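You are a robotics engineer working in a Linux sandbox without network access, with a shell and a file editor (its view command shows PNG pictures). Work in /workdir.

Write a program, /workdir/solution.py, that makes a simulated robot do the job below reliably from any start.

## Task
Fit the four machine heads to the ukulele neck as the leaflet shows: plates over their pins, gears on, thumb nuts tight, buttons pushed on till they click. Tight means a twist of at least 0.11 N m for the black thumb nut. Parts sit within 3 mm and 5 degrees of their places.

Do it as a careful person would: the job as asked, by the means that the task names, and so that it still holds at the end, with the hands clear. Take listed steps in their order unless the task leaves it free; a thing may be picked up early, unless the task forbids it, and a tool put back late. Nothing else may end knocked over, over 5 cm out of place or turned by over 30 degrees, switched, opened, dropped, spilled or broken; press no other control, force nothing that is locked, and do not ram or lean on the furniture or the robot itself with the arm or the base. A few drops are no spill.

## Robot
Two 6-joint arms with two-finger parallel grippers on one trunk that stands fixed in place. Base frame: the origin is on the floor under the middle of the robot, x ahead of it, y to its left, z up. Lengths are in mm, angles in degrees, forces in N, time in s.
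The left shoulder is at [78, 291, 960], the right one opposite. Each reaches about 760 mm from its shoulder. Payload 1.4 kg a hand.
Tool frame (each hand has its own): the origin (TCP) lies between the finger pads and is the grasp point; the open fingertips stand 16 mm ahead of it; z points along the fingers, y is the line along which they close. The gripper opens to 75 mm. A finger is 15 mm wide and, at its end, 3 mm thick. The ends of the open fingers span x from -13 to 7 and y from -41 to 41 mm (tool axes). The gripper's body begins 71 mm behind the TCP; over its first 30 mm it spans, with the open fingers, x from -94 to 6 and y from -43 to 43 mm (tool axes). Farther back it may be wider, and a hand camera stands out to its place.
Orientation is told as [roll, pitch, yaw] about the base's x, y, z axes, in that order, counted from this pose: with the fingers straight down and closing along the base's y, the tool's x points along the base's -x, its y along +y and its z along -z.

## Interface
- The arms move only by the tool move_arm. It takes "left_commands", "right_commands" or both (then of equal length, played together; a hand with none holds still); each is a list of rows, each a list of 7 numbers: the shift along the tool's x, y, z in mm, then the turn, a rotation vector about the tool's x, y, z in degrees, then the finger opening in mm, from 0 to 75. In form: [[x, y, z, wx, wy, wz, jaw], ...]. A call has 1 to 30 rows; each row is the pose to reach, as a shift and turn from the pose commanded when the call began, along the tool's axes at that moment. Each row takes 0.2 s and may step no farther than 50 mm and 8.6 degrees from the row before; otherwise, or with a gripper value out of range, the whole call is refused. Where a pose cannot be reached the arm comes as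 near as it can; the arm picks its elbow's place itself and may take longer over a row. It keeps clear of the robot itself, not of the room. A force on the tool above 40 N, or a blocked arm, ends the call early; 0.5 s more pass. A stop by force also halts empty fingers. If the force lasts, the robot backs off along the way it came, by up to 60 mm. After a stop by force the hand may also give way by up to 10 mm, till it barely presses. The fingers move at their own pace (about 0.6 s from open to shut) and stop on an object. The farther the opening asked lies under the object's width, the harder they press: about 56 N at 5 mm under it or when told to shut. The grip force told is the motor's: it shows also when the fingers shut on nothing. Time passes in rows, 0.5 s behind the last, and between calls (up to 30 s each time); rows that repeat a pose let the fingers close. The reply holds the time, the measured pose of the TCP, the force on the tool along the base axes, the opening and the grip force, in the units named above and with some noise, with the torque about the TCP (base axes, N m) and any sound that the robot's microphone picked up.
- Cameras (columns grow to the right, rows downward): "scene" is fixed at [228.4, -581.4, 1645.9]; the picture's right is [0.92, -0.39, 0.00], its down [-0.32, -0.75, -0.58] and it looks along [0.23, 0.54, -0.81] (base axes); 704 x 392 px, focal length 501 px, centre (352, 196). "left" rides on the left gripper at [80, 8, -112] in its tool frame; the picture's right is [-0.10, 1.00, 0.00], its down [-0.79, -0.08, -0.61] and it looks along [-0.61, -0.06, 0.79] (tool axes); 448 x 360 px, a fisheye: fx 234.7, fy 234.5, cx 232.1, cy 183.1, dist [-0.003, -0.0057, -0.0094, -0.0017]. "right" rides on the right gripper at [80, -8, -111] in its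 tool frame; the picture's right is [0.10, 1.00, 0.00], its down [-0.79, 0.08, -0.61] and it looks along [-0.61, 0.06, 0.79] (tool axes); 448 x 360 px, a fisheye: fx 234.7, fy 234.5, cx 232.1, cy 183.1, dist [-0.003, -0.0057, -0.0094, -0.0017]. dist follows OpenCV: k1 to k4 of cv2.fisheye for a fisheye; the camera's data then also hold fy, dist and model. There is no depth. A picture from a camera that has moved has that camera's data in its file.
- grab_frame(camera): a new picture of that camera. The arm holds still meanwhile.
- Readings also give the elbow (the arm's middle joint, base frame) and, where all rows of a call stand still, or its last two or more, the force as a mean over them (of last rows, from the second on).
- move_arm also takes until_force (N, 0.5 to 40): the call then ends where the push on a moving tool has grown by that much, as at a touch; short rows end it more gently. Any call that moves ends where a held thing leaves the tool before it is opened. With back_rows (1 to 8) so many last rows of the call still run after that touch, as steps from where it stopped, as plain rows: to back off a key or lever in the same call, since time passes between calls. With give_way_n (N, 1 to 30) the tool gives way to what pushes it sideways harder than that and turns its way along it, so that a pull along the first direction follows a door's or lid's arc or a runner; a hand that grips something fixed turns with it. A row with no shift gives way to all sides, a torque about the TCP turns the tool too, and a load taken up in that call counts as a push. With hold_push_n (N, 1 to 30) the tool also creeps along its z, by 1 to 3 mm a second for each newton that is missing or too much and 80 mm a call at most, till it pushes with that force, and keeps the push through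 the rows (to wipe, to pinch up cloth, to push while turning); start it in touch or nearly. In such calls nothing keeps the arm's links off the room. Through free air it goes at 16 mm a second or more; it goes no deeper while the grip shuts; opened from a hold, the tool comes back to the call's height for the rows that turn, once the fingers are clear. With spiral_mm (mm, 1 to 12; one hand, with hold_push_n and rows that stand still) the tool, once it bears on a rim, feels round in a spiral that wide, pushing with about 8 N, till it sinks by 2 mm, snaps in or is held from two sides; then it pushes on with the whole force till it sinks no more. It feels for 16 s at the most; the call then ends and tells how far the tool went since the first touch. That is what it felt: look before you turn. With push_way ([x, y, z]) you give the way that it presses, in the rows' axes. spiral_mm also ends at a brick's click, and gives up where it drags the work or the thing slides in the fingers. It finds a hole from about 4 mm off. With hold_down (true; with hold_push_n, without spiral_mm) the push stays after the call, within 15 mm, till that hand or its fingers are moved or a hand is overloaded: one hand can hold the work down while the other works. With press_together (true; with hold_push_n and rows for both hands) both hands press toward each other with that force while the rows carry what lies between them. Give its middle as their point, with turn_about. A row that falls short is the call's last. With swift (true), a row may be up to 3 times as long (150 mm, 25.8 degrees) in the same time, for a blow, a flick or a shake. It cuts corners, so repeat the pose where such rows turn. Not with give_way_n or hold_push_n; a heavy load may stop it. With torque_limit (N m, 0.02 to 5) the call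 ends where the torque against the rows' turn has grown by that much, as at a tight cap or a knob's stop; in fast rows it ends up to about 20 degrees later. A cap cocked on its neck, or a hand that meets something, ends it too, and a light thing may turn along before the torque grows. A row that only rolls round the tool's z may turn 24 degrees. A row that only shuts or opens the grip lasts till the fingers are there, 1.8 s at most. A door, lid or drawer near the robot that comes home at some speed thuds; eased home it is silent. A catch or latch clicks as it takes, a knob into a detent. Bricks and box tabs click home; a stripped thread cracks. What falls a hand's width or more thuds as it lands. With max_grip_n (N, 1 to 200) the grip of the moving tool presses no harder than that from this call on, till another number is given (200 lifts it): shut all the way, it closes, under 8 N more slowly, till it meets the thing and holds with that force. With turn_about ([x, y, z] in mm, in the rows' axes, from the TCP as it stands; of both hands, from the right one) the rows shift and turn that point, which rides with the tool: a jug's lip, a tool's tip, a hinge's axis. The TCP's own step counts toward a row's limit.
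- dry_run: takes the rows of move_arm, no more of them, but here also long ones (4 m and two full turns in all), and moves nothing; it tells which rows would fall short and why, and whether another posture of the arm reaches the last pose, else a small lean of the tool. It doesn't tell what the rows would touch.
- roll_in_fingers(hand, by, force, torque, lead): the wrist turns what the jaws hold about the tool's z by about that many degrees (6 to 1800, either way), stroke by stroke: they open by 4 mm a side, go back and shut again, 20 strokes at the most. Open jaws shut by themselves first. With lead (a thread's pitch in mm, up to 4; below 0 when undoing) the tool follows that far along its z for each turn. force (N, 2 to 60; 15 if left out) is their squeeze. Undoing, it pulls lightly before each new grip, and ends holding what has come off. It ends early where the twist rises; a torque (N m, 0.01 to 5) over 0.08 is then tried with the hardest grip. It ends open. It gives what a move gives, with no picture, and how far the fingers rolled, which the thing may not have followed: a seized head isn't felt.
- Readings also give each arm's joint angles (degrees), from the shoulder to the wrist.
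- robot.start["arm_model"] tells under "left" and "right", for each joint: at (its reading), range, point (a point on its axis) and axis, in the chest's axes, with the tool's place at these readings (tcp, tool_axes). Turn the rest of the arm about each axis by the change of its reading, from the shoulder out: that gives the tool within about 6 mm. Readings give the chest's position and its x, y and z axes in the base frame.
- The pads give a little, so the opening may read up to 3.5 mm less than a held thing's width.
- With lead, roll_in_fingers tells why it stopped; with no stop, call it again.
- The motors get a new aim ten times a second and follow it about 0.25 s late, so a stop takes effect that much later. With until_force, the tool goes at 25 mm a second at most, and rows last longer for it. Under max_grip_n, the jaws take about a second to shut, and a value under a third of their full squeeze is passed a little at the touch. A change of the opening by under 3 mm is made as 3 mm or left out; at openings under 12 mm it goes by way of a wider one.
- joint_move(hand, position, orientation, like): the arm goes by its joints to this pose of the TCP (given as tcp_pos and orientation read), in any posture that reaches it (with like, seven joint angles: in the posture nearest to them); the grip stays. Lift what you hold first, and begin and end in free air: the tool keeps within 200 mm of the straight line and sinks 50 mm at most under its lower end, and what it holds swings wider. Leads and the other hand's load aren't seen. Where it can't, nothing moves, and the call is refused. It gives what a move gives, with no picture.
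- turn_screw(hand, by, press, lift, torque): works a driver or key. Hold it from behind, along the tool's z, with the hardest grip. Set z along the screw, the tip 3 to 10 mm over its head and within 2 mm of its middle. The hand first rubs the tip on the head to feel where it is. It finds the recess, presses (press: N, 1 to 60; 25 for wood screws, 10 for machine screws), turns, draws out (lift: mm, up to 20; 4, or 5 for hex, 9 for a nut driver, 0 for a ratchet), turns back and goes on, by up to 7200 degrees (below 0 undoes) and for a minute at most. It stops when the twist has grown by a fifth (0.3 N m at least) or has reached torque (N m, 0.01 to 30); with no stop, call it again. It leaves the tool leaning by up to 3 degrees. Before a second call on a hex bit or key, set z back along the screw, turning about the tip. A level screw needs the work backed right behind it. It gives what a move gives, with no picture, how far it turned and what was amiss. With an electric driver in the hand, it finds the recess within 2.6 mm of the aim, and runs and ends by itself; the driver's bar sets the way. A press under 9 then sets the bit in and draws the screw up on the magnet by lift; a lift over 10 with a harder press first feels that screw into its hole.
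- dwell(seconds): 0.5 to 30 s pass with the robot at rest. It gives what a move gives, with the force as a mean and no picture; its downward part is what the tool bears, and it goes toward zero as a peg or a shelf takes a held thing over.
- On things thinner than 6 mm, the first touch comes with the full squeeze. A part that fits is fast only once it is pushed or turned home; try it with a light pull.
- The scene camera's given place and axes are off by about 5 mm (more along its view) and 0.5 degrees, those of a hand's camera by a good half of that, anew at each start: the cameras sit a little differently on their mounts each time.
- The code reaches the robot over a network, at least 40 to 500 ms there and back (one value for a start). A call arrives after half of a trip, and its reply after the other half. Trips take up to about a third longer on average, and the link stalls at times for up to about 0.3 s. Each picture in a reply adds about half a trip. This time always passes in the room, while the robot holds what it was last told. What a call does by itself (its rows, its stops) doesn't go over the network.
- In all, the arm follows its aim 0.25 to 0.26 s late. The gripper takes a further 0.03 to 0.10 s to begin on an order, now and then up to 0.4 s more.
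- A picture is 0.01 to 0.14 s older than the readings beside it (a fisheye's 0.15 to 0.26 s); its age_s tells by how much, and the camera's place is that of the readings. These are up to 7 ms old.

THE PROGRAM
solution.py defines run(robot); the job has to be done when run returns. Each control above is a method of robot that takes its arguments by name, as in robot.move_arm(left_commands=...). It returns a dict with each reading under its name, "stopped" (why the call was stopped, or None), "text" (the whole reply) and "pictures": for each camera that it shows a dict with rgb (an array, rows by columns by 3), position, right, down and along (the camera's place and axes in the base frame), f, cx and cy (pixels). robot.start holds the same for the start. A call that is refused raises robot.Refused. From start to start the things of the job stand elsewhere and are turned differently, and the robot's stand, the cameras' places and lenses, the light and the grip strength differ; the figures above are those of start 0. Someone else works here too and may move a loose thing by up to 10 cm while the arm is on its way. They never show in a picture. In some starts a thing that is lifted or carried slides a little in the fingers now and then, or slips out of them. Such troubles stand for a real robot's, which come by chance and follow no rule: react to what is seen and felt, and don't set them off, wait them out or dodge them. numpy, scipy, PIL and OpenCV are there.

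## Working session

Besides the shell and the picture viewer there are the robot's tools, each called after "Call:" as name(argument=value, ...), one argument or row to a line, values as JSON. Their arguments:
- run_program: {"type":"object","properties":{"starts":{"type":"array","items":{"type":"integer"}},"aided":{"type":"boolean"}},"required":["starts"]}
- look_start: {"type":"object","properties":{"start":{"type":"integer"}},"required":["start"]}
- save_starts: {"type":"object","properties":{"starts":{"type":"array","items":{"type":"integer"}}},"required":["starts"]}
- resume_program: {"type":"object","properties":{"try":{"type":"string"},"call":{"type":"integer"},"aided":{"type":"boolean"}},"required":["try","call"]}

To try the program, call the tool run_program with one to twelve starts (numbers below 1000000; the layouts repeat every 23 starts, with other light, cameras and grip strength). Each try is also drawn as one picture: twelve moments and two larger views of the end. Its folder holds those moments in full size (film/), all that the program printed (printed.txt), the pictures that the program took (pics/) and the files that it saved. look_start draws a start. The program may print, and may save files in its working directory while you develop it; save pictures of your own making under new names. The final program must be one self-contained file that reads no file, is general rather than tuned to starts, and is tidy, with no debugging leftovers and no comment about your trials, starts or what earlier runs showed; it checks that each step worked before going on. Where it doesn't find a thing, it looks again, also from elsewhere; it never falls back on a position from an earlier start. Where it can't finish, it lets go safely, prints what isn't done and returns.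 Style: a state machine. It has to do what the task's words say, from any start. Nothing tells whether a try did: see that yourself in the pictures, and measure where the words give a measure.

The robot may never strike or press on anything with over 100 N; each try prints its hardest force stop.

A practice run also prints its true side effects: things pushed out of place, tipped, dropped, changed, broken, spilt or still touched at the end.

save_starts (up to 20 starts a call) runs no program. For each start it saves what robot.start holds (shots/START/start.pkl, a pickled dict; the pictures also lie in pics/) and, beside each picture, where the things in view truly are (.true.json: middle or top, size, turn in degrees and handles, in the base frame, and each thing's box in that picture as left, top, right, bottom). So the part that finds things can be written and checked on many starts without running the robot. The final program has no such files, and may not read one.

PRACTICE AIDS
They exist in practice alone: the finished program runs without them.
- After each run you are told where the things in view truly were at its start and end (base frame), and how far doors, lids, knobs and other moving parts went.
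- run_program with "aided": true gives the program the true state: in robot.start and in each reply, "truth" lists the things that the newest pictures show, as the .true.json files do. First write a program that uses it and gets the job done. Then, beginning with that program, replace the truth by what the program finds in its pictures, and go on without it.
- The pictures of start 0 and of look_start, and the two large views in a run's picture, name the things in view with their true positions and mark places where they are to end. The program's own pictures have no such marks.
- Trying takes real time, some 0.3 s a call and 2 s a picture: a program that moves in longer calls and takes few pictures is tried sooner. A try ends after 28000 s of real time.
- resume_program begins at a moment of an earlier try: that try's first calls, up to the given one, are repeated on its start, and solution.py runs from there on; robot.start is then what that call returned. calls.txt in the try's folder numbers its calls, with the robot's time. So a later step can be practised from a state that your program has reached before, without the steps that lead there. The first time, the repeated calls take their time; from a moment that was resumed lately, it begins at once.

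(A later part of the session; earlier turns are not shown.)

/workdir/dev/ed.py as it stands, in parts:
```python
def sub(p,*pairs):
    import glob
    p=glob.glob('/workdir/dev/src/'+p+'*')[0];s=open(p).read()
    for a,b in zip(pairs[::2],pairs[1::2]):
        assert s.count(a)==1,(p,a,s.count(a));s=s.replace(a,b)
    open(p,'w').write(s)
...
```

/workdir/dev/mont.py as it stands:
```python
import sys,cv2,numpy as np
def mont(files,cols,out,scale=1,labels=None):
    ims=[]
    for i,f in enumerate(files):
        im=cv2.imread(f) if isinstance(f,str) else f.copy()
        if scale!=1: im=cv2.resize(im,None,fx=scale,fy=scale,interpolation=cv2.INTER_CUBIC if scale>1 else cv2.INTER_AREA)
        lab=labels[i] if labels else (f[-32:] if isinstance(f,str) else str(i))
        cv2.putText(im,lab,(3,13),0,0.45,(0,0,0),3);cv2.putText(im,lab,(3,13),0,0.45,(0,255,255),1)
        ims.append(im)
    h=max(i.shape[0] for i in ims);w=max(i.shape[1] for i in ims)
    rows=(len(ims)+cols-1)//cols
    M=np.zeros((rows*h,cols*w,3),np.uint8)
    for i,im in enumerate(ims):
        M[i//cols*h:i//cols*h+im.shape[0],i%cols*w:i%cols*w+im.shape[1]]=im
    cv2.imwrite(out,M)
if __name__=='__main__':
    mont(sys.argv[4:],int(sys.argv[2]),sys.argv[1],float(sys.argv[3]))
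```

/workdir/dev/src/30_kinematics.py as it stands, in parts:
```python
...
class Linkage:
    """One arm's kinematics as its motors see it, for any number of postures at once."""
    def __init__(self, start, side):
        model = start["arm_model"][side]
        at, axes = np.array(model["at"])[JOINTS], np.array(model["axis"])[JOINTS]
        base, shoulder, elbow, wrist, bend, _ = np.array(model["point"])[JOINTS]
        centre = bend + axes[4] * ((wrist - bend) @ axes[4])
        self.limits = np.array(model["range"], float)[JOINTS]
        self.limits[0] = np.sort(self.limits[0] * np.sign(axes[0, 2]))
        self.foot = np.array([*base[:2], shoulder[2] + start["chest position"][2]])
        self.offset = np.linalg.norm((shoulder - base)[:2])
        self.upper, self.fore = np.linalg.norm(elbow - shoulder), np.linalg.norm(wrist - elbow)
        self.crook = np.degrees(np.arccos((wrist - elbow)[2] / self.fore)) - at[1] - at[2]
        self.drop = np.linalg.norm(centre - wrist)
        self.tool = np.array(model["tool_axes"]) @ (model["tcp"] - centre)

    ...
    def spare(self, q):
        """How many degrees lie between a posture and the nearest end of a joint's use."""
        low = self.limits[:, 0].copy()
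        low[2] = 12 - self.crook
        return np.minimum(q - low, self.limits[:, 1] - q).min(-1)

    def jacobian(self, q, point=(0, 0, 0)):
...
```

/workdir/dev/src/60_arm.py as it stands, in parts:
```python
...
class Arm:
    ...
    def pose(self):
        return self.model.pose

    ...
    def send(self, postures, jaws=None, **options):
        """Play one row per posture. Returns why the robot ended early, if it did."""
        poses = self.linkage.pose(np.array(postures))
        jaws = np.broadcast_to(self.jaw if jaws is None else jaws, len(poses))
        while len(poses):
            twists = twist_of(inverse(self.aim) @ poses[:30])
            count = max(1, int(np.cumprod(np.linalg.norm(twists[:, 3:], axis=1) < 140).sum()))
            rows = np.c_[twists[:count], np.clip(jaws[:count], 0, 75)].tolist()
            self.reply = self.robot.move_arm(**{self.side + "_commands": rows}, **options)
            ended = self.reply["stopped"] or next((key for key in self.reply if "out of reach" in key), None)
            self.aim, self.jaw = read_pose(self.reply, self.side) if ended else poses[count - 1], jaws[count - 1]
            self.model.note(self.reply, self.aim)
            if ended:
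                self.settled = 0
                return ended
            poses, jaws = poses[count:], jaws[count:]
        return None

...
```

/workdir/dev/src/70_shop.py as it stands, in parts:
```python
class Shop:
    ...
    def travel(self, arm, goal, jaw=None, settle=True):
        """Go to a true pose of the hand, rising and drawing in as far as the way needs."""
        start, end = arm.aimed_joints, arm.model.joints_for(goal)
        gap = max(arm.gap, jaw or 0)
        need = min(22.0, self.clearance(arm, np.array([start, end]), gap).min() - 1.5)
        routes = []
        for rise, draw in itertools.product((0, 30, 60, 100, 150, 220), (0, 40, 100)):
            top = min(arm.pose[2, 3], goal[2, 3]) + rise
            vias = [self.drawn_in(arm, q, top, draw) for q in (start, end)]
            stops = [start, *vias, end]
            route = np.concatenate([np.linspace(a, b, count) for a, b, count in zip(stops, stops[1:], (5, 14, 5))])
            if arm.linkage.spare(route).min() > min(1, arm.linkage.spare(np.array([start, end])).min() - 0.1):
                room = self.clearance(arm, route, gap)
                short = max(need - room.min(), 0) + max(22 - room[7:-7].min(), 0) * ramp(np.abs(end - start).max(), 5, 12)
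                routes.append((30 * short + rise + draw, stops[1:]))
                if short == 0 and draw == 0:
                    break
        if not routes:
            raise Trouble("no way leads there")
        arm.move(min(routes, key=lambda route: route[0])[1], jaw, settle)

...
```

```bash
cd /workdir; cat dev/src/73_parts.py dev/src/75_survey.py dev/src/80_grasp.py
```

```text
# ------------------------------------------------------------------------------- finding parts

@dataclass
class Find:
    """A part that the pictures show on the bench."""
    kind: str
    pose: np.ndarray
    support: float

    @property
    def middle(self):
        return carry(self.pose, SHAPES[self.kind].middle)


# For each kind: the radius that it fills on the bench and the ring round it that it leaves free.
BLOBS = {"plate": (14, 30, 36), "gear": (9, 16, 21), "nut": (7, 14, 19), "button": (10, 18, 23)}


def blobs(shop, views, kind, centre, reach):
    """Places on the bench where the views have a patch of this kind's colour and size, best first."""
    steps = span(reach + 40, 2.0)
    cells = grid(centre[0] + steps, centre[1] + steps, [shop.bench.pose[2, 3] + (2 if kind == "plate" else 5)])
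    total, count = np.zeros((2, len(cells)), np.float32)
    for view in views:
        near = np.flatnonzero(np.linalg.norm(cells - view.camera[:3, 3], axis=1) < 600)
        colour, shown = view.colours(cells[near])
        weight = shown * view.unscreened(cells[near], shop) * (300 / np.linalg.norm(cells[near] - view.camera[:3, 3], axis=1)) ** 4
        if kind == "plate":
            total[near] += weight * (1 - likeness("bench", colour)) * ramp(colour[:, 1], 0.08, -0.02)
        else:
            total[near] += weight * likeness(SHAPES[kind].solids[0].material, colour)
        count[near] += weight
    share = (total / (count + 0.01)).reshape(len(steps), -1)
    inner, low, high = BLOBS[kind]
    radii = np.linalg.norm(grid(span(high, 2.0), span(high, 2.0)), axis=1).reshape(len(span(high, 2.0)), -1)
    disc, ring = radii <= inner, (radii >= low) & (radii <= high)
    merit = cv2.filter2D(share, -1, (disc / disc.sum() - ring / ring.sum()).astype(np.float32))
    peaks = np.flatnonzero((merit > 0.4) & (merit == cv2.dilate(merit, np.ones((inner + 1, inner + 1), np.uint8))))
    peaks = peaks[np.abs(cells[peaks, :2] - centre[:2]).max(1) <= reach]
    return cells[peaks[np.argsort(-merit.ravel()[peaks])][:14]]


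def identify(shop, views, kind, place, skip=None):
    """Fit a kind's shape near a place in the nearest views that show it."""
    shape = SHAPES[kind]
    views = [view for view in views if view.colours(place[None])[1][0] and view.unscreened(place[None], shop)[0]]
    views = sorted(views, key=lambda view: np.linalg.norm(view.camera[:3, 3] - place))[:4]
    trackers = [(shop.tracker(view, shape, skip), inverse(view.camera)) for view in views]
    shifts = np.pad(grid(span(5, 1.7), span(5, 1.7)), ((0, 0), (0, 4)))
    trials = []
    for yaw in range(0, 360, 10) if kind in ("plate", "button") else [0]:
        pose = flat(*place[:2], shop.bench.pose[2, 3], yaw)
        merit = sum((tracker.scores(into @ pose, shifts, 2.0) for tracker, into in trackers[:2]), np.zeros(len(shifts)))
        trials.append((merit.max(), pose @ twisted(shifts[merit.argmax()])))
    finds = []
    for _, pose in sorted(trials, key=lambda trial: -trial[0])[:5]:
        cov = np.diag(np.square([2.5, 2.5, 0.5, 0.1, 0.1, 8 if len(trials) > 1 else 0]))
        sightings = [(tracker.fit(into @ pose, into @ pose, cov, (3, 2, 1.5)), into) for tracker, into in trackers]
        sightings = [(sighting, inverse(into) @ sighting.pose) for sighting, into in sightings if sighting.count >= 12]
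        if sightings:
            weights = np.array([sighting.count for sighting, _ in sightings]) ** 2
            twist = np.average([twist_of(inverse(pose) @ seen) for _, seen in sightings], axis=0, weights=weights)
            support = np.average([sighting.support for sighting, _ in sightings], weights=weights)
            finds.append(Find(kind, pose @ twisted(twist * (1, 1, 0, 0, 0, 1)), support))
    return max(finds, key=lambda find: find.support, default=Find(kind, flat(*place), 0.0))


def detect(shop, views, kinds, centre, reach, skip=None):
    """The parts that the views show round a place, the surest first, no two in one spot."""
    finds = [identify(shop, views, kind, place, skip) for kind in kinds for place in blobs(shop, views, kind, centre, reach)]
    kept = []
    for find in sorted(finds, key=lambda find: -find.support):
        if find.support > 0.3 and all(np.linalg.norm(find.middle - other.middle) > 22 for other in kept):
            kept.append(find)
    return kept


# -------------------------------------------------------------------------------------- survey

def find_neck(shop):
    """Look about from high up and match the neck's shape to the mahogany that shows."""
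    views = []
    for inward, turn in ((-5, 0), (30, 10), (10, -35), (25, 45)):
        for arm in shop.arms:
            way = -np.sign(arm.linkage.foot[1])
            shop.travel(arm, lookout(arm, way * inward, 250, 50, 18, way * turn), 75)
            views.append(shop.look(arm))
            shop.measure_fingers(views[-1])
        if len(views) >= 4:
            merit, x, y, z, yaw = max(match_neck(views, z) for z in arm.linkage.foot[2] - np.arange(120, 241, 30))
            trace("neck", merit, x, y, z, yaw)  # dev
            if merit > 0.4:
                shop.bench = Thing(shop.belief, "bench", None, None, flat(0, 0, z - NECK_HEIGHT), [0, 0, 25, 0, 0, 0])
                shop.neck = Thing(shop.belief, "neck", NECK, shop.bench, flat(x, y, NECK_HEIGHT, yaw), [25, 25, 0.2, 0.05, 0.05, 5])
                return views
    raise Trouble("the neck is not to be seen")


def match_neck(views, z):
    cells = grid(np.arange(100, 900, 6), np.arange(-700, 700, 6), [z])
    total, count = np.zeros((2, len(cells)), np.float32)
    for view in views:
        colour, shown = view.colours(cells)
        weight = shown / np.linalg.norm(cells - view.camera[:3, 3], axis=1) ** 4 * 400 ** 4
        total += weight * likeness("wood", colour) * ramp(colour[:, 1], 0.25, 0.15)
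        count += weight
    wood = (total / (count + 0.05)).reshape(134, 234)
    best = []
    for yaw in range(-90, 91, 5):
        stencil = np.zeros((121, 121), np.uint8)
        for outline in (HEADSTOCK, grid((-22, 22), (-330, -100))[[0, 1, 3, 2]]):
            corners = carry(spin(2, yaw), np.c_[outline, 0 * outline[:, 0]])[:, 1::-1] / 6 + 60
            cv2.fillConvexPoly(stencil, cv2.convexHull(np.round(corners).astype(np.int32)), 1)
        rim = cv2.dilate(stencil, np.ones((11, 11), np.uint8)) - stencil
        merit = cv2.filter2D(wood, -1, (stencil / stencil.sum() - rim / rim.sum()).astype(np.float32), borderType=cv2.BORDER_CONSTANT)
        best.append((merit.max(), *cells[merit.argmax()], yaw))
    return max(best)


def find_leaflet(shop):
    """Try the leaflet at all places behind the neck against the survey's pictures."""
    guesses = grid(np.arange(30, 220, 8), np.arange(-280, 1, 12), np.arange(-24, 25, 3))
    middle = shop.neck.pose @ flat(110, -140, -NECK_HEIGHT)
    twists = np.zeros((len(guesses), 6))
    twists[:, [0, 1, 5]] = guesses - (110, -140, 0)
    merit = 0
    for view in shop.survey:
        merit = merit + shop.tracker(view, LEAFLET).sparse_scores(inverse(view.camera) @ middle, twists)
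    local = inverse(shop.bench.pose) @ middle @ twisted(twists[np.argmax(merit)])
    trace("leaflet", guesses[np.argmax(merit)], merit.max())  # dev
    shop.leaflet = Thing(shop.belief, "leaflet", LEAFLET, shop.bench, local, [6, 8, 0, 0, 0, 2])


def viewpoints(shop, arm, target, distances, lowest):
    """Postures, clear of everything, from which the camera has the target well in view."""
    options = grid(distances, span(105, 15), np.arange(-20, 41, 10))
    bearing = np.degrees(np.arctan2(*(target[:2] - arm.linkage.foot[:2])[::-1]))
    gaze = unit(np.array([0, -0.28, 1.0]))
    points = carry(arm.model.mount, options[:, :1] * gaze)
    poses = hand_pose(target, bearing + options[:, 1], options[:, 2], points)
    q = arm.model.joints_for(poses)
    tips = carry(poses, TIP)
    fit = (arm.linkage.spare(q) > 6) & (tips[:, 2] > shop.bench.pose[2, 3] + lowest)
    fit[fit] = shop.clearance(arm, q[fit], 75) > 25
    return poses[fit], options[fit]


def calibrate(shop, arm, distances, lowest, count):
    """See the headstock from postures that differ as much as they can."""
    taken, seen = [], 0
    for _ in range(count + 2):
        poses, options = viewpoints(shop, arm, shop.neck.pose[:3, 3], distances, lowest)
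        if seen == count or not len(poses):
            break
        marks = options / (60, 60, 18)
        if taken:
            merit = np.linalg.norm(marks[:, None] - taken, axis=2).min(1) - 0.5 * marks[:, 0] - 0.3 * np.abs(marks[:, 1])
        else:
            merit = -np.abs(marks[:, 1]) - 0.5 * marks[:, 0]
        taken.append(marks[merit.argmax()])
        shop.travel(arm, poses[merit.argmax()], 75)
        view = shop.look(arm)
        shop.survey.append(view)
        seen += view.anchored
    return seen


def cover(shop, arm, cells, wanted, count, height=190):
    """Take the views that show most of the cells; wanted tells how many more views each needs."""
    options = grid(span(75, 15), np.arange(200, 481, 40), (-15, 0, 15), span(80, 40))
    poses = lookout(arm, options[:, 0], options[:, 1], shop.bench.pose[2, 3] + height - arm.linkage.foot[2], options[:, 2], options[:, 3])
    q = arm.model.joints_for(poses)
    local = carry(inverse(shop.neck.pose) @ poses, (0, 0, 0))
    fit = (arm.linkage.spare(q) > 6) & (np.abs(local[:, 1]) < 330) & (local[:, 0] < 40)
    fit[fit] = shop.clearance(arm, q[fit], 75) > 30
    poses, sample_view = poses[fit], next(view for view in shop.survey if view.model is arm.model)
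    worth = []
    for camera in poses @ arm.model.mount:
        shown = sample(sample_view.open_pixels, sample_view.picture.project(carry(inverse(camera), cells))) > 0.5
        for shape, pose in ((PLATFORM, np.eye(4)), (NECK, shop.neck.pose), (LEAFLET, shop.leaflet.pose)):
            into = inverse(pose)
            shown[shown] = shape.solids[0].entry(carry(into, camera[:3, 3]), carry(into, cells[shown]), 15) > 1
        worth.append(shown * ramp(np.linalg.norm(cells - camera[:3, 3], axis=1), 560, 380))
    worth, views = np.array(worth), []
    for _ in range(count * (len(poses) > 0)):
        gains = worth @ np.maximum(wanted, 0) ** 2
        best = gains.argmax()
        if gains[best] < 0.02 * len(cells):
            break
        wanted -= worth[best]
        shop.travel(arm, poses[best], 75)
        views.append(shop.look(arm))
        worth[np.linalg.norm((poses @ arm.model.mount - poses[best] @ arm.model.mount)[:, :3, 3], axis=1) < 60] = 0
    return views


def bench_cells(shop):
    """Points all over the part of the bench that the arms can get at."""
    cells = carry(shop.neck.pose, grid(np.arange(-320, 281, 30), np.arange(-440, 441, 30), [4 - NECK_HEIGHT]))
    reach = np.min([np.linalg.norm(cells[:, :2] - arm.linkage.foot[:2], axis=1) for arm in shop.arms], axis=0)
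    return cells[(reach < 760) & (shop.distances(cells) > 0)]


def survey(shop):
    lookouts = find_neck(shop)
    shop.survey = []
    arms = sorted(shop.arms, key=lambda arm: np.linalg.norm(arm.linkage.foot - shop.neck.pose[:3, 3]))
    for arm in arms:
        shop.park(shop.other(arm))
        if not calibrate(shop, arm, (260, 320, 400, 500), 190, 3):
            raise Trouble(f"the {arm.side} camera does not make out the headstock")
    shop.survey += lookouts
    find_leaflet(shop)
    cells = bench_cells(shop)
    wanted = np.full(len(cells), 3.0)
    for arm in arms[::-1]:
        shop.park(shop.other(arm))
        calibrate(shop, arm, (180, 220), 95, 2)
        shop.survey += cover(shop, arm, cells, wanted, 5)
    shop.heights = Heights(shop)
    shop.heights.leave_out([])


# ------------------------------------------------------------------------------------- grasps

@dataclass(frozen=True)
class Kind:
    """How a kind of part is held, and where it ends in the frame of its seat."""
    name: str
    pinch: tuple  # where the pads take it, and the height of their lowest corner
    width: float
    opening: float
    is_round: bool
    home: tuple
    entry: tuple  # from its home to where the fitting begins


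KINDS = {
    "plate": Kind("machine head plate", (0, SHAFT_Y, PLATE_THICKNESS), 8, 18, False, (0, 0, 0), (0, 0, 22)),
    "gear": Kind("brass gear", (0, 0, 2), 24, 38, True, (0, 0, PLATE_THICKNESS), (0, 0, 20)),
    "nut": Kind("thumb nut", (0, 0, 2), 18, 32, True, (0, 0, PLATE_THICKNESS + 8), (0, 0, 12)),
    "button": Kind("tuning button", (-1, 0, 0), 27.5, 41, False, (-43.5, SHAFT_Y, SHAFT_Z - 4.5), (-15, 0, 0)),
}
TILTS = np.arange(-30, 46, 5.0)
HEADINGS = np.arange(0, 360, 15.0)
HOVER = 35


def raised(pose, height):
    return frame((0, 0, height)) @ pose


def grip_pose(place, heading, tilt):
    """The hand with its pads over a place and their lowest corner at its height."""
    pinch = np.stack(np.broadcast_arrays(np.interp(tilt, (0, 45), (-0.8, 2)), 0, 12), -1)
    pose = hand_pose(place, heading, tilt, pinch)
    pose[..., 2, 3] += np.asarray(place)[..., 2] - carry(pose, TOES)[..., 2].min(-1)
    return pose


@dataclass
class Grasp:
    """An arm, with the hand's heading told from the part's x axis, and its tilt."""
    arm: Arm
    turn: float
    tilt: float

    def pose(self, kind, pose):
        return grip_pose(carry(pose, KINDS[kind].pinch), yaw_of(pose) + self.turn, self.tilt)


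def awkwardness(shop, arm, ways, opening, skip=None):
    """What speaks against each way, a list of the hand's poses; infinite where it can't be taken."""
    q = arm.model.joints_for(np.array(ways))
    spare = arm.linkage.spare(q).min(0)
    cost = np.full(spare.shape, np.inf)
    fit = spare > 1.5
    if fit.any():
        room = shop.clearance(arm, q[:, fit], opening, skip, working=True).min(0)
        cost[fit] = np.where(room > 1, 20 / np.clip(room, 1, 15) + 20 / np.minimum(spare[fit], 25), np.inf)
    return cost


def grasp_costs(shop, kind, poses, turns, skip=None, entry=(0, 0, 0)):
    """The costs of holding a part at these poses, over arm, pose, turn and tilt."""
    places = carry(poses, KINDS[kind].pinch)[:, None, None]
    hands = grip_pose(places, (yaw_of(poses)[:, None] + turns)[..., None], TILTS)
    before = frame(poses[:, :3, :3] @ np.array(entry, float))[:, None, None] @ hands
    ways = [hands, raised(before, HOVER if entry[2] == 0 else 10)] + [before] * bool(entry[0])
    taste = np.abs(TILTS - 8) / 12
    return np.array([awkwardness(shop, arm, ways, KINDS[kind].opening, skip) + taste for arm in shop.arms])


def free_spots(shop, part):
    """Bare places on the bench, well apart, where a part can be set down."""
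    heights = shop.heights
    room = heights.spread(heights.bare).ravel()
    for other in shop.parts:
        if other is not part and other.parent is shop.bench:
            room = np.minimum(room, np.linalg.norm(heights.cells - other.middle[:2], axis=1) - other.shape.radius)
    local = carry(inverse(shop.neck.pose), np.c_[heights.cells, np.zeros(len(room))])
    room = np.minimum(room, box_distance(local[:, :2], (-48, -400), (48, 92)) - 10)
    reach = np.array([np.linalg.norm(heights.cells - arm.linkage.foot[:2], axis=1) for arm in shop.arms])
    merit = np.minimum(room, part.shape.radius + 25) - 0.08 * np.abs(reach - 390).min(0) - 0.03 * reach.max(0)
    merit[room < part.shape.radius + 6] = -np.inf
    spots = []
    while len(spots) < 10 and np.isfinite(merit.max()):
        spots.append(heights.cells[merit.argmax()])
        merit[np.linalg.norm(heights.cells - spots[-1], axis=1) < 55] = -np.inf
    return np.array(spots).reshape(-1, 2)


@dataclass
class Plan:
    """How to take a part, and the level pose to bring it to: its home, or a stop on the bench."""
    grasp: Grasp
    goal: np.ndarray
    direct: bool
    cost: float


def plan_move(shop, part, home, stops=True):
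    """The cheapest grasp that gets a part home, if need be by setting it down and taking it anew."""
    kind = KINDS[part.kind]
    turns = HEADINGS if kind.is_round else np.array([0.0, 180.0])

    def by_hold(costs):
        """A round part is held alike from every heading."""
        return costs.min(2, keepdims=True) if kind.is_round else costs

    taking = grasp_costs(shop, part.kind, part.pose[None], turns, part)
    fitting = grasp_costs(shop, part.kind, home[None], turns, part, kind.entry)
    goals, ending, onward = home[None], fitting, np.zeros(1)
    if stops and np.isfinite(taking.min()) and (taking + by_hold(fitting)).min() > 16:
        spots = free_spots(shop, part)
        options = grid(np.arange(len(spots)), [0] if kind.is_round else HEADINGS)
        centres = np.c_[spots[options[:, 0].astype(int)], np.full(len(options), shop.bench.pose[2, 3])]
        poses = frame(centres) @ spin(2, options[:, 1]) @ flat(*-part.shape.middle[:2])
        resting = grasp_costs(shop, part.kind, poses, turns, part)
        holds, rest = by_hold(resting), by_hold(fitting)
        for _ in range(2):
            after = (holds + rest).min((0, 2, 3)) + 4
            rest = np.minimum(rest, (holds + after[:, None, None]).min(1, keepdims=True, initial=np.inf))
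        goals, ending, onward = np.concatenate([goals, poses]), np.concatenate([fitting, resting], 1), np.append(0, after)
    total = taking + by_hold(ending) + onward[:, None, None]
    side, goal, turn, tilt = np.unravel_index(total.argmin(), total.shape)
    swivel = turns[ending[side, goal, :, tilt].argmin()] - turns[turn] if kind.is_round else 0
    return Plan(Grasp(shop.arms[side], turns[turn], TILTS[tilt]), goals[goal] @ spin(2, swivel), goal == 0, total.min())
```

```bash
cd /workdir; cat dev/src/85_skills.py dev/src/87_nut.py dev/x_fit.py dev/x_nut.py dev/hook.py dev/build.py dev/ed.py dev/v.py dev/replay.py
```

```text
# ------------------------------------------------------------------------------------- skills

DOWN = np.array([0.0, 0.0, -1.0])
ON_BENCH = np.array([3, 3, 0, 0, 0, 8.0])
IN_HAND = np.array([2.5, 1, 2.5, 3, 8, 5.0])


class Missing(Trouble):
    """A part is not where it was last seen."""


def slack_of(part, slack):
    """A round part's turn about its own axis doesn't show."""
    return slack * (1, 1, 1, 1, 1, not KINDS[part.kind].is_round)


def lay(shop, part, pose, doubt):
    """From now on the part lies flat on the bench near this pose."""
    local = inverse(shop.bench.pose) @ pose
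    part.put(shop.bench, flat(*local[:2, 3], 0, yaw_of(local)), slack_of(part, ON_BENCH * doubt))


def hand_for(arm, pose):
    """The hand's pose that gives its part this pose."""
    return pose @ inverse(arm.held.seen_from(arm.model))


def touch_down(shop, arm, pose, level):
    """Lower the fingers' ends on to something at a level over the bench, and learn the hand's height."""
    toe = TOES[carry(pose, TOES)[:, 2].argmin()]
    for _ in range(3):
        arm.glide(pose, toe, 2.5 * DOWN)
        if arm.model.pose_at(arm.aimed_joints)[2, 3] < arm.pose[2, 3] - 1.5 or arm.force[2] > 1.5:
            break
        pose = raised(pose, -3)
    above = carry(arm.pose, toe)[2] - shop.bench.pose[2, 3] - level
    if above > 4.5:
        raise Trouble("the fingers came down on top of something")
    shop.note_touch(arm.model, toe, shop.bench, level)


def pick(shop, part, grasp):
    arm, kind = grasp.arm, KINDS[part.kind]
    arm.move([arm.model.joints_for(raised(grasp.pose(part.kind, part.pose), 15 - kind.pinch[2]))], kind.opening, settle=True)
    if not shop.measure(shop.look(arm), part, slack=slack_of(part, ON_BENCH)):
        raise Missing(f"the {kind.name} has gone")
    level = kind.pinch[2] * (part.kind == "plate")
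    touch_down(shop, arm, raised(grasp.pose(part.kind, part.pose), level - kind.pinch[2]), level)
    arm.glide(grasp.pose(part.kind, part.pose))
    note("pick off", twist_of(inverse(grasp.pose(part.kind, part.pose)) @ arm.pose))  # dev
    arm.set_jaw(kind.width + 4, kind.width - 1, 0, 0, 0)
    note("gap", arm.gap, arm.reply[arm.side + "_finger_force"])  # dev
    if not -4 < arm.gap - kind.width < 2.5:
        raise Missing(f"the fingers did not close on the {kind.name}")
    take_over(arm, part, grasp.turn)
    arm.move([arm.model.joints_for(raised(arm.pose, HOVER))], step=12)


def take_over(arm, part, turn):
    """The part is in the fingers: they have centred it and turned it square."""
    kind, hand = KINDS[part.kind], arm.pose
    pinch = carry(part.pose, kind.pinch)
    pinch -= hand[:3, 1] * ((pinch - hand[:3, 3]) @ hand[:3, 1])
    heading = np.degrees(np.arctan2(-hand[0, 1], hand[1, 1]))
    pose = flat(*pinch, heading - (0 if kind.is_round else turn)) @ frame(-np.array(kind.pinch))
    part.put(arm.model, inverse(hand) @ pose, slack_of(part, np.array([0.7, 0.4, 0.4, 0.8, 0.8, 1.5])))
    arm.held = part


def check_hold(shop, arm):
    """Look at the held part, and at the neck if it shows."""
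    part = arm.held
    if arm.gap < KINDS[part.kind].width - 5:
        raise Missing(f"the {KINDS[part.kind].name} has slipped out")
    view = shop.look(arm)
    return shop.measure(view, part, 0.4, 10, slack_of(part, IN_HAND)) and view.anchored


def let_go(shop, arm, parent, opening):
    part, arm.held = arm.held, None
    part.hand_over(parent)
    q = arm.model.q
    arm.play([q] * 5, [arm.jaw, arm.jaw, opening, opening, opening])
    arm.glide(raised(arm.pose, 18), step=6)


def set_down(shop, arm, goal):
    """Lay the held part on the bench."""
    part = arm.held
    shop.travel(arm, hand_for(arm, raised(goal, 25)))
    check_hold(shop, arm)
    arm.glide(hand_for(arm, goal), carry(part.seen_from(arm.model), KINDS[part.kind].pinch), 3 * DOWN, step=4)
    note("set down at", part.seen_from(shop.bench)[2, 3], arm.force)  # dev
    let_go(shop, arm, shop.bench, KINDS[part.kind].opening)
    lay(shop, part, part.pose, 0.5)


def offset(shop, part, home):
    """The part's twist from its home, which is told in the neck's frame."""
    return twist_of(inverse(home) @ part.seen_from(shop.neck))


def line_up(shop, arm, goal):
    """Bring the held part to a pose in the neck's frame, looking and correcting."""
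    for attempt in range(4):
        seen = check_hold(shop, arm)
        off = offset(shop, arm.held, goal)
        note("line up", seen, off, arm.held.doubt(shop.neck))  # dev
        if seen and attempt and np.linalg.norm(off[:3]) < 1.5:
            return
        arm.glide(hand_for(arm, shop.neck.pose @ goal))


def lower(shop, arm, home, height, force=0):
    """Lower the held part along its post to a height over its home. Returns its twist from its home."""
    point = arm.held.seen_from(arm.model)[:3, 3]
    arm.glide(hand_for(arm, shop.neck.pose @ raised(home, height)), point, force * DOWN)
    note("lower", height, force, offset(shop, arm.held, home), arm.force)  # dev
    return offset(shop, arm.held, home)


# ---------------------------------------------------------------------------- turning the nuts

FINGERS_OVER_WORM = 13.5
TURN_STEP = 8


def turning_arc(shop, nut, seat):
    """The arm, the tilt and the headings, clockwise, with which a nut can be turned farthest at a time."""
    headings = np.arange(200, -201, -TURN_STEP)
    hands = grip_pose(carry(shop.neck.pose @ seat, (0, 0, FINGERS_OVER_WORM)), headings, TILTS[:, None])
    arcs = []
    for arm in shop.arms:
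        good = awkwardness(shop, arm, [hands, raised(hands, 25)], KINDS["nut"].opening, nut) < 7
        for tilt, row in zip(TILTS, good):
            ends = np.flatnonzero(np.diff(np.r_[0, row, 0])).reshape(-1, 2)
            for first, last in ends:
                trim = max(last - first - 21, 0) // 2
                arc = headings[first + trim:last - trim]
                arcs.append((len(arc) * TURN_STEP - 1.5 * abs(tilt - 5), arm, tilt, arc))
    if not arcs:
        raise Trouble("no hand can turn the nut")
    return max(arcs, key=lambda arc: arc[0])[1:]
def stock(shop):
    for f in detect(shop,shop.survey,SHAPES,shop.neck.pose[:3,3],480):
        if f.support>.55:
            p=Thing(shop.belief,f.kind,SHAPES[f.kind],shop.bench,np.eye(4),np.zeros(6));lay(shop,p,f.pose,1);shop.parts.append(p);p.support=f.support
    shop.heights.leave_out(shop.parts)
def fetch(shop,kind,seat):
    K=KINDS[kind];home=SEATS[seat]@frame(K.home)
    c=sorted([p for p in shop.parts if p.kind==kind and p.parent is shop.bench],key=lambda p:-p.support)[:3]
    part=min(c,key=lambda p:plan_move(shop,p,shop.neck.pose@home,False).cost)
    while True:
        P=plan_move(shop,part,shop.neck.pose@home);arm=P.grasp.arm
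        note('PLAN',kind,seat,part.middle,arm.side,P.grasp.turn,P.grasp.tilt,P.direct,P.cost,P.goal[:3,3],yaw_of(P.goal))
        shop.park(shop.other(arm))
        shop.travel(arm,raised(P.grasp.pose(kind,part.pose),HOVER),K.opening);v=shop.look(arm)
        if kind=='button':
            f=identify(shop,[v],kind,part.middle,part);note('button yaw',yaw_of(part.pose),yaw_of(f.pose),f.support)
            big=abs(wrap(yaw_of(f.pose)-yaw_of(part.pose)))>20;lay(shop,part,f.pose,.5)
            if big: continue
        shop.measure(v,part,slack=slack_of(part,ON_BENCH))
        pick(shop,part,P.grasp)
        goal=P.goal@spin(2,P.grasp.turn*K.is_round)
        if P.direct: break
        set_down(shop,arm,goal)
    home=home@spin(2,wrap(yaw_of(goal)-yaw_of(shop.neck.pose@home)))
    shop.travel(arm,hand_for(arm,raised(shop.neck.pose@home@frame(K.entry),12)))
    return arm,part,home
def after(shop,arm,part,home):
    v=shop.look(arm);part.put(shop.neck,home,slack_of(part,np.array([.4,.4,.3,.5,.5,1.5])))
    ok=shop.measure(v,part,slack=slack_of(part,np.array([2,2,5,5,5,5.])));note('AFTER',part.kind,ok,offset(shop,part,home))
def run(robot):
    shop=Shop(robot);survey(shop);stock(shop)
    for seat in (0,1,2):
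        arm,part,home=fetch(shop,'plate',seat)
        line_up(shop,arm,raised(home,23),(0,0,0))
        lower(shop,arm,home,14);check_hold(shop,arm);lower(shop,arm,home,5);check_hold(shop,arm);lower(shop,arm,home,0,4);check_hold(shop,arm)
        note('end',offset(shop,part,home));let_go(shop,arm,shop.neck,14);after(shop,arm,part,home)
    for seat in (0,1):
        arm,part,home=fetch(shop,'gear',seat)
        line_up(shop,arm,raised(home,21),(0,0,0))
        lower(shop,arm,home,12);check_hold(shop,arm);lower(shop,arm,home,6,3);check_hold(shop,arm)
        note('end',offset(shop,part,home));let_go(shop,arm,shop.neck,34);after(shop,arm,part,home)
    arm,part,home=fetch(shop,'nut',0)
    line_up(shop,arm,raised(home,12),(0,0,0))
    lower(shop,arm,home,7,3);check_hold(shop,arm)
    note('end',offset(shop,part,home));let_go(shop,arm,shop.neck,28);after(shop,arm,part,raised(home,7))
def sounds(arm): return [v for k,v in arm.reply.items() if 'sound' in k or 'hear' in k or 'micro' in k]
def sink(shop,arm,home,z,tol,F=2.5):
    off=lower(shop,arm,home,z,F)
    for k in range(3):
        if off[2]<z+tol: return
        check_hold(shop,arm);off=offset(shop,arm.held,home)
        arm.seek(hand_for(arm,shop.neck.pose@raised(home,max(z,off[2]-1))),arm.held.seen_from(arm.model)[:3,3],2*DOWN,2,2*k)
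        note('SEEK',offset(shop,arm.held,home));off=lower(shop,arm,home,z,F)
def do_plate(shop,seat):
    arm,part,home=fetch(shop,'plate',seat);PL[seat]=part
    line_up(shop,arm,raised(home,22))
    sink(shop,arm,home,13,2.5,0);check_hold(shop,arm);sink(shop,arm,home,0,1.3,4)
    let_go(shop,arm,shop.neck,14);after(shop,arm,part,home)
PL={}
def do_gear(shop,seat):
    arm,part,home=fetch(shop,'gear',seat)
    line_up(shop,arm,raised(home,20))
    sink(shop,arm,home,11,2.5,0);sink(shop,arm,home,5,1.8,3)
    let_go(shop,arm,shop.neck,34);after(shop,arm,part,home)
def do_nut(shop,seat,strip=False):
    arm,part,home=fetch(shop,'nut',seat)
    line_up(shop,arm,raised(home,11))
    sink(shop,arm,home,6.2,.8,3)
    let_go(shop,arm,shop.neck,28);after(shop,arm,part,raised(home,6.4))
    arm,tilt,arc=turning_arc(shop,part,SEATS[seat]);note('ARC',arm.side,tilt,arc[[0,-1]])
    shop.park(shop.other(arm))
    H=lambda z,h:grip_pose(carry(shop.neck.pose@SEATS[seat],(0,0,z)),h,tilt)
    def height():
        v=shop.look(arm);shop.belief.loosen(part,[0,0,1.5,0,0,0]);shop.measure(v,part);z=offset(shop,part,home);note('HEIGHT',z);return z[2]
    for h in (arc[-1],arc[0]):
        shop.travel(arm,H(40,h),29);z=height()
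    tight=0
    for k in range(40):
        top=13.5
        arm.glide(H(top,arc[0]));P=inverse(arm.pose)@shop.neck.pose@home@frame((0,0,7));P=P[:3,3]
        q=arm.model.joints_for(H(top,arc));q=q+np.array([arm.strain(a,P,2*DOWN) for a in q])
        arm.play([q[0]]*6+list(q[1:]),0,max_grip_n=15)
        w=arm.reply[arm.side+'_wrist_torque'][2];note('STROKE',k,'gap',arm.gap,arm.reply[arm.side+'_finger_force'],arm.force,'read',arm.reply[arm.side+'_wrist_torque'],'lag7',arm.model.lag[5],sounds(arm))
        q=arm.model.joints_for(H(top+1,arc))
        arm.play([q[-1]]*3+list(q[::-1]),29,max_grip_n=200)
        if k%5==0 or abs(w)>.1: z=height()
        if abs(w)>.1: tight+=1
        if tight==2: break
    arm.glide(H(13.5,arc[4]));arm.set_jaw(20,0,0,0);h0=yaw_of(arm.pose@spin(1,180))
    for T in (.1,.2,.3,.2,.4,.5,.6,.7,.8,1.0)[:10 if strip else 3]:
        arm.glide(arm.pose,P,torque=(0,0,-T));note('TORQUE',T,arm.model.lag[5],arm.reply[arm.side+'_wrist_torque'],'turned',yaw_of(arm.pose@spin(1,180))-h0,sounds(arm))
    arm.glide(arm.pose);arm.set_jaw(29,29,29);arm.glide(raised(arm.pose,18),step=6);height()
def do_button(shop,seat):
    arm,part,home=fetch(shop,'button',seat);plate=PL[seat]
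    def sight():
        v=shop.look(arm);shop.measure(v,part,.4,10,IN_HAND);shop.measure(v,plate,.35);shop.measure(v,plate,.4,shape=SHAFT)
        h=plate.seen_from(shop.neck)@frame(KINDS['button'].home);note('SHAFT',twist_of(inverse(home0)@h),'off',offset(shop,part,h));return h
    home0=home;shop.belief.loosen(plate,[.5,.5,0,0,0,2]);home=sight()
    at=lambda x:hand_for(arm,shop.neck.pose@home@flat(x,0))
    arm.glide(at(-15));home=sight();way=(shop.neck.pose@home)[:3,0];P=carry(part.seen_from(arm.model),(13.5,0,4.5))
    for k in range(8):
        arm.glide(at(-9),P,1.2*way);note('IN',offset(shop,part,home),arm.force)
        if offset(shop,part,home)[0]>-7: break
        arm.seek(at(-9),P,1.5*way,2+.3*k,2*k);note('SEEK',offset(shop,part,home),arm.force)
        if offset(shop,part,home)[0]>-7: break
        home=sight();arm.glide(at(-13))
    else: return
    for F in (4,8,12,16,20,25,30,35):
        x=offset(shop,part,home)[0]
        q=arm.model.joints_for(at(x));s=arm.strain(q,P,F*way);n=int(np.abs(s).max()/6)+2
        rows=list(q+np.outer(np.r_[np.linspace(0,1,n+1)[1:],1,1,1,np.linspace(1,2/F,n+1)[1:]],s))
        e=arm.send(arm.between(rows[:1])+rows[1:]);txt=arm.reply['text'];snd=sounds(arm)
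        note('PUSH',F,offset(shop,part,home),arm.force,snd,arm.gap,e)
        arm.glide(at(offset(shop,part,home)[0]),P,2*way);note('   then',offset(shop,part,home),sounds(arm))
        if F in (4,16): sight()
        if 'click' in txt: note(txt[-300:]);break
    sight();arm.glide(at(0),P,-3*way);note('pull',offset(shop,part,home));arm.glide(arm.pose)
    let_go(shop,arm,shop.neck,38);after(shop,arm,part,home)
def run(robot):
    shop=Shop(robot);survey(shop);stock(shop)
    do_plate(shop,0);do_plate(shop,2);do_gear(shop,0);do_gear(shop,2);do_nut(shop,0);do_nut(shop,2,True);do_button(shop,0);do_button(shop,2)
import pickle as _pickle, traceback as _tb, time as _time
_LOG=[];_NOTES=open('notes.txt','w')
def note(*a):
    print(f'[{len(_LOG)} t={_LOG[-1][2].get("t",0) if _LOG and _LOG[-1][2] else 0:.0f}]',*[np.round(x,2) if isinstance(x,(np.ndarray,float)) else x for x in a],file=_NOTES,flush=True)
def trace(tag,*a):
    if tag=='sight':
        name,tr,g,off,cov,sur,good=a
        if g.count>=8: note('  see',name,'ok' if good else 'NO',f'sup {g.support:.2f} n {g.count} sur {sur:.1f}',off)
    else: note(tag,*a)
class _Rec:
    def __init__(s,r): s._r=r;s.start=r.start;s.Refused=r.Refused
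    def __getattr__(s,name):
        def call(**k):
            try: out=getattr(s._r,name)(**k)
            except s._r.Refused as e:
                _LOG.append((name,k,{'refused':str(e)}));raise
            rec={a:b for a,b in out.items() if a!='pictures'}
            if out.get('pictures'): rec['pictures']={c:{a:b for a,b in p.items() if a!='rgb'} for c,p in out['pictures'].items()}
            if 't' not in rec and _LOG: rec['t']=_LOG[-1][2].get('t',0)
            _LOG.append((name,k,rec));return out
        return call
_run=run
def run(robot):
    np.set_printoptions(suppress=True,precision=2,linewidth=200)
    t0=_time.process_time()
    try: _run(_Rec(robot))
    finally:
        _pickle.dump((robot.start,_LOG),open('log.pkl','wb'))
        print(f'cpu {_time.process_time()-t0:.0f}')
import sys,glob,re
def source(extra=(),dev=True,upto='99'):
    s=''.join(open(f).read() for f in sorted(glob.glob('/workdir/dev/src/*.py')) if f.split('/')[-1][:2]<=upto)
    if not dev: return ''.join(l for l in s.splitlines(True) if not l.rstrip().endswith('# dev'))
    return s+''.join('\n\n'+open(f).read() for f in extra)
if __name__=='__main__':
    a=sys.argv[1:]
    open('/workdir/solution.py','w').write(source(dev=False) if a==['final'] else source(a+['/workdir/dev/hook.py']))
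def sub(p,*pairs):
    import glob
    p=glob.glob('/workdir/dev/src/'+p+'*')[0];s=open(p).read()
    for a,b in zip(pairs[::2],pairs[1::2]):
        assert s.count(a)==1,(p,a,s.count(a));s=s.replace(a,b)
    open(p,'w').write(s)
def cut(p,a,b,new):
    import glob
    p=glob.glob('/workdir/dev/src/'+p+'*')[0];s=open(p).read()
    assert s.count(a)==1,(p,a,s.count(a));i=s.index(a);j=s.index(b,i+1) if b else len(s)
    open(p,'w').write(s[:i]+new+s[j:])
"python3 dev/v.py RUN SCRIPT call[:kind] ... -> overlays of sightings in out/m.png"
from replay import *
run,scr=sys.argv[1:3];want=[a.split(':') for a in sys.argv[3:]]
body=script(scr) if scr!='-' else lib.run
r,T=replay(run,body,until=max(int(w[0]) for w in want)+1);ims=[]
for w in want:
    for t in T:
        if t[0]==int(w[0]) and t[1]=='sight' and t[2].strip('*')==w[1]:
            im=show(t[3],t[4].pose,400,half=float(w[2]) if len(w)>2 else None);cv2.putText(im,f'{t[0]} {t[2]} {t[4].support:.2f}',(4,16),0,.55,(255,255,0),1);ims.append(im)
while len(ims)%4 and len(ims)>4: ims.append(0*ims[0])
cv2.imwrite('out/m.png',np.vstack([np.hstack(ims[i:i+4]) for i in range(0,len(ims),4)]))
from lib import *
import lib,glob
class End(BaseException): pass
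class Replay:
    class Refused(Exception): pass
    def __init__(s,run,until=None):
        s.dir=glob.glob(f'/workdir/runs/{run}*')[0];s.start,s.log=pickle.load(open(s.dir+'/log.pkl','rb'));s.n=0;s.until=until or len(s.log)
        s.files=sorted((f for f in glob.glob(s.dir+'/pics/*.png') if '/000_' not in f),key=lambda f:int(f.split('/')[-1].split('_')[0]));s.k=0
        assert len(s.files)==sum(l[0]=='grab_frame' for l in s.log),len(s.files)
    def __getattr__(s,name):
        def call(**k):
            if s.n>=s.until: raise End('end')
            nm,kw,r=s.log[s.n];s.n+=1
            if nm!=name: raise End(f'call {s.n}: {name} but was {nm}')
            if 'refused' in r: raise s.Refused(r['refused'])
            r=dict(r)
            if r.get('pictures'): r['pictures']={c:dict(p,rgb=cv2.imread(s.files[s.k])[...,::-1].copy()) for c,p in r['pictures'].items()};s.k+=1
            return r
        return call
def replay(run,body,until=None,verbose=False):
    "returns robot, traces; robot.shop is the Shop"
    r=Replay(run,until);T=[]
    def tr(tag,*a): T.append((r.n,tag,*a))
    lib.trace=tr
    lib.note=(lambda *a:print(r.n,*a)) if verbose else (lambda *a:None)
    init=Shop.__init__
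    def keep(s,rob): r.shop=s;init(s,rob)
    Shop.__init__=keep
    try: body(r)
    except End as e: print('replay:',e,r.n)
    except Trouble as e: print('trouble',e,r.n)
    finally: Shop.__init__=init
    return r,T
def script(path):
    exec(open(path).read(),lib.__dict__);return lib.run
```

View /workdir/start0/pics/000_scene.png

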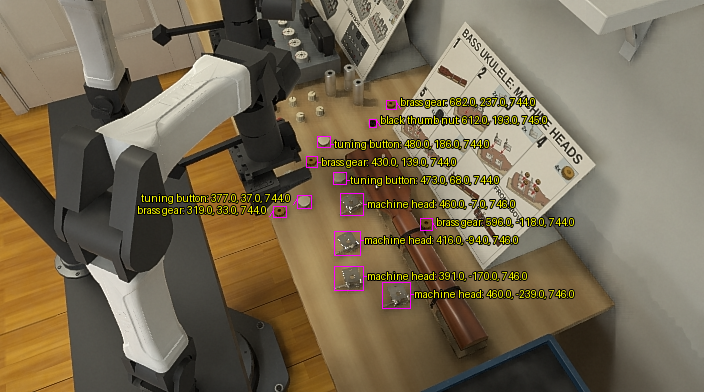

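```bash
cd /workdir; cat dev/lib.py; python3 - <<'E'
import pickle,numpy as np
s,L=pickle.load(open('runs/018_start16/log.pkl','rb'))
print(s['arm_model']['left']['range'])
print(L[-1][2]['text'][:1500])
print(L[-1][2]['left_joint angles'])
E
```

```text
import sys,json,pickle,time
sys.path.insert(0,'/workdir/dev')
from build import source
from mont import mont
exec(compile(source(),'solution.py','exec'))
np.set_printoptions(suppress=True,precision=2,linewidth=190)
def note(*a,**k): pass
def trace(*a,**k): pass
def overlay(rgb,uv,size=380,cols=None,half=None):
    m=(uv.min(0)+uv.max(0))/2;h=half or np.clip(np.ptp(uv,axis=0).max()/2+8,20,230);z=size/2/h
    M=np.array([[-z,0,size/2+z*m[0]],[0,-z,size/2+z*m[1]]]);im=cv2.warpAffine(np.ascontiguousarray(rgb[...,::-1]),M,(size,size),flags=cv2.INTER_CUBIC)
    for i,p in enumerate(uv@M[:,:2].T+M[:,2]): cv2.circle(im,tuple((p*16).astype(int)),18,(0,255,0) if cols is None else cols[i],-1,cv2.LINE_AA,4)
    return im
def show(tr,pose,size=380,half=None):
    P,N,M=tr.outline(pose)
    rgb=(255*(tr.picture.light/255)**(1/2.2)).round().astype(np.uint8)
    if len(P)<2: return cv2.resize(rgb[::-1,::-1,::-1],(size,size))
    uv,n=tr.pixels(pose,P,N);d,w=tr.picture.edges(uv,n,M,1.5)
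    return overlay(rgb,uv,size,[(0,255,0) if a>.3 and abs(b)<1.2 else (255,0,255) for a,b in zip(w,d)],half)
[[-148.0, 173.0], [-88.0, 118.0], [0.0, 0.0], [2.0, 175.0], [-88.0, 88.0], [2.0, 178.0], [-118.0, 118.0]]
t: 269.5
left_tcp_pos: [379.0, -62.6, 767.1]
left_orientation: [-0.6, -12.0, -166.4]
left_force: [-0.7, 0.8, 0.4]
left_wrist_torque: [-0.01, -0.02, 0.0]
left_finger_gap: 18.0
left_finger_force: 0.0
left_joint angles: [49.7, 60.2, 0.0, 61.8, 64.0, 79.6, -117.4]
left_elbow: [220.9, 110.0, 1091.0]
left hand out of reach, approached as far as the arm can: row 5 (row 5: joint 6 at its end (1 is at the shoulder); short by 3.0 mm and 2.0 degrees)
right_tcp_pos: [293.7, -351.0, 1011.2]
right_orientation: [-1.0, 0.8, -10.4]
right_force: [1.1, -0.5, 1.2]
right_wrist_torque: [0.01, 0.01, -0.04]
right_finger_gap: 14.1
right_finger_force: 0.1
right_joint angles: [-11.4, 3.4, 0.0, 94.2, 83.2, 91.0, -1.0]
right_elbow: [94.9, -307.0, 1223.9]
left joints allow a turn about the tool's z of: [0.0, -60.0]
chest position: [0.0, 0.1, 960.0]
chest axes: [[1.0, 0.0, 0.0], [0.0, 1.0, 0.0], [0.0, 0.0, 1.0]]
[49.7, 60.2, 0.0, 61.8, 64.0, 79.6, -117.4]
```

```bash
cd /workdir; python3 - <<'E'
import sys;sys.path.insert(0,'dev')
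from ed import *
sub('30','''        self.drop = np.linalg.norm(centre - wrist)
''','''        self.limits[2, 0] = 8 - self.crook
        self.drop = np.linalg.norm(centre - wrist)
''','''        low = self.limits[:, 0].copy()
        low[2] = 12 - self.crook
        return np.minimum(q - low, self.limits[:, 1] - q).min(-1)
''','''        return np.minimum(q - self.limits[:, 0], self.limits[:, 1] - q).min(-1)
''')
sub('60','poses = self.linkage.pose(np.array(postures))','poses = self.linkage.pose(np.clip(postures, self.linkage.limits[:, 0] + 1, self.linkage.limits[:, 1] - 1))')
sub('80','fit = spare > 1.5','fit = spare > 4.5','20 / np.minimum(spare[fit], 25)','20 / np.minimum(spare[fit] - 3, 25)')
sub('70','min(1, arm.linkage.spare','min(3, arm.linkage.spare')
E
python3 - <<'E'
import sys;sys.path.insert(0,'/workdir/dev')
from lib import *
s=pickle.load(open('/workdir/shots/0/start.pkl','rb'));L=Linkage(s,'left');print(L.limits,L.crook)
E
cat dev/x_fit.py dev/x_nut.py > dev/x_all.py; python3 dev/build.py dev/x_all.py
```

```text
[[-173.    148.  ]
 [ -88.    118.  ]
 [  21.77  175.  ]
 [ -88.     88.  ]
 [   2.    178.  ]
 [-118.    118.  ]] -13.770337647200648
```

Call:
run_program(
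  starts=[16],
)

```text
start 16: the program ran to its end; ended at 1644 s after 501 calls; force stops 0; side effects: mh button0 is still touched; picture: runs/019_start16/film.png
truly, at the start (base frame, mm): machine head middle [363.0, -50.0, 746.0], turned -76.0 degrees; brass gear middle [251.0, -148.0, 744.0], turned -23.0 degrees; machine head middle [326.0, -129.0, 746.0], turned -92.0 degrees; brass gear middle [362.0, 30.0, 744.0], turned 28.0 degrees; machine head middle [269.0, -256.0, 746.0], turned -70.0 degrees; machine head middle [323.0, -339.0, 746.0], turned -66.0 degrees; brass gear middle [314.0, 179.0, 744.0], turned -84.0 degrees; black thumb nut middle [520.0, 162.0, 745.0], turned -112.0 degrees; tuning button middle [264.0, 141.0, 744.0], turned -50.0 degrees; black thumb nut middle [387.0, 144.0, 745.0], turned -149.0 degrees; tuning button middle [246.0, 82.0, 744.0], turned -130.0 degrees; black thumb nut middle [387.0, -232.0, 745.0], turned -15.0 degrees; tuning button middle [299.0, -19.0, 744.0], turned -92.0 degrees; black thumb nut middle [320.0, 100.0, 745.0], turned 127.0 degrees; tuning button middle [277.0, -73.0, 744.0], turned -84.0 degrees; lamp jewel middle [302.0, 230.0, 751.0], turned -90.0 degrees
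truly, at the end (base frame, mm): machine head middle [480.0, -5.0, 796.0], turned 88.0 degrees; brass gear middle [422.0, -6.0, 797.0], turned -10.0 degrees; machine head middle [326.0, -129.0, 746.0], turned -92.0 degrees; brass gear middle [362.0, 30.0, 744.0], turned 28.0 degrees; machine head middle [269.0, -256.0, 746.0], turned -70.0 degrees; brass gear middle [671.0, 148.0, 744.0], turned -24.0 degrees; machine head middle [410.0, -7.0, 796.0], turned -90.0 degrees; brass gear middle [468.0, -6.0, 797.0], turned -154.0 degrees; black thumb nut middle [520.0, 162.0, 745.0], turned -112.0 degrees; tuning button middle [293.0, 352.0, 999.0], turned -78.0 degrees; black thumb nut middle [422.0, -6.0, 806.0], turned 123.0 degrees; tuning button middle [512.0, 9.0, 797.0], turned 88.0 degrees; black thumb nut middle [387.0, -232.0, 745.0], turned -15.0 degrees; tuning button middle [299.0, -19.0, 744.0], turned -92.0 degrees; black thumb nut middle [468.0, -6.0, 806.0], turned 141.0 degrees; tuning button middle [277.0, -73.0, 744.0], turned -84.0 degrees
cpu 43
```

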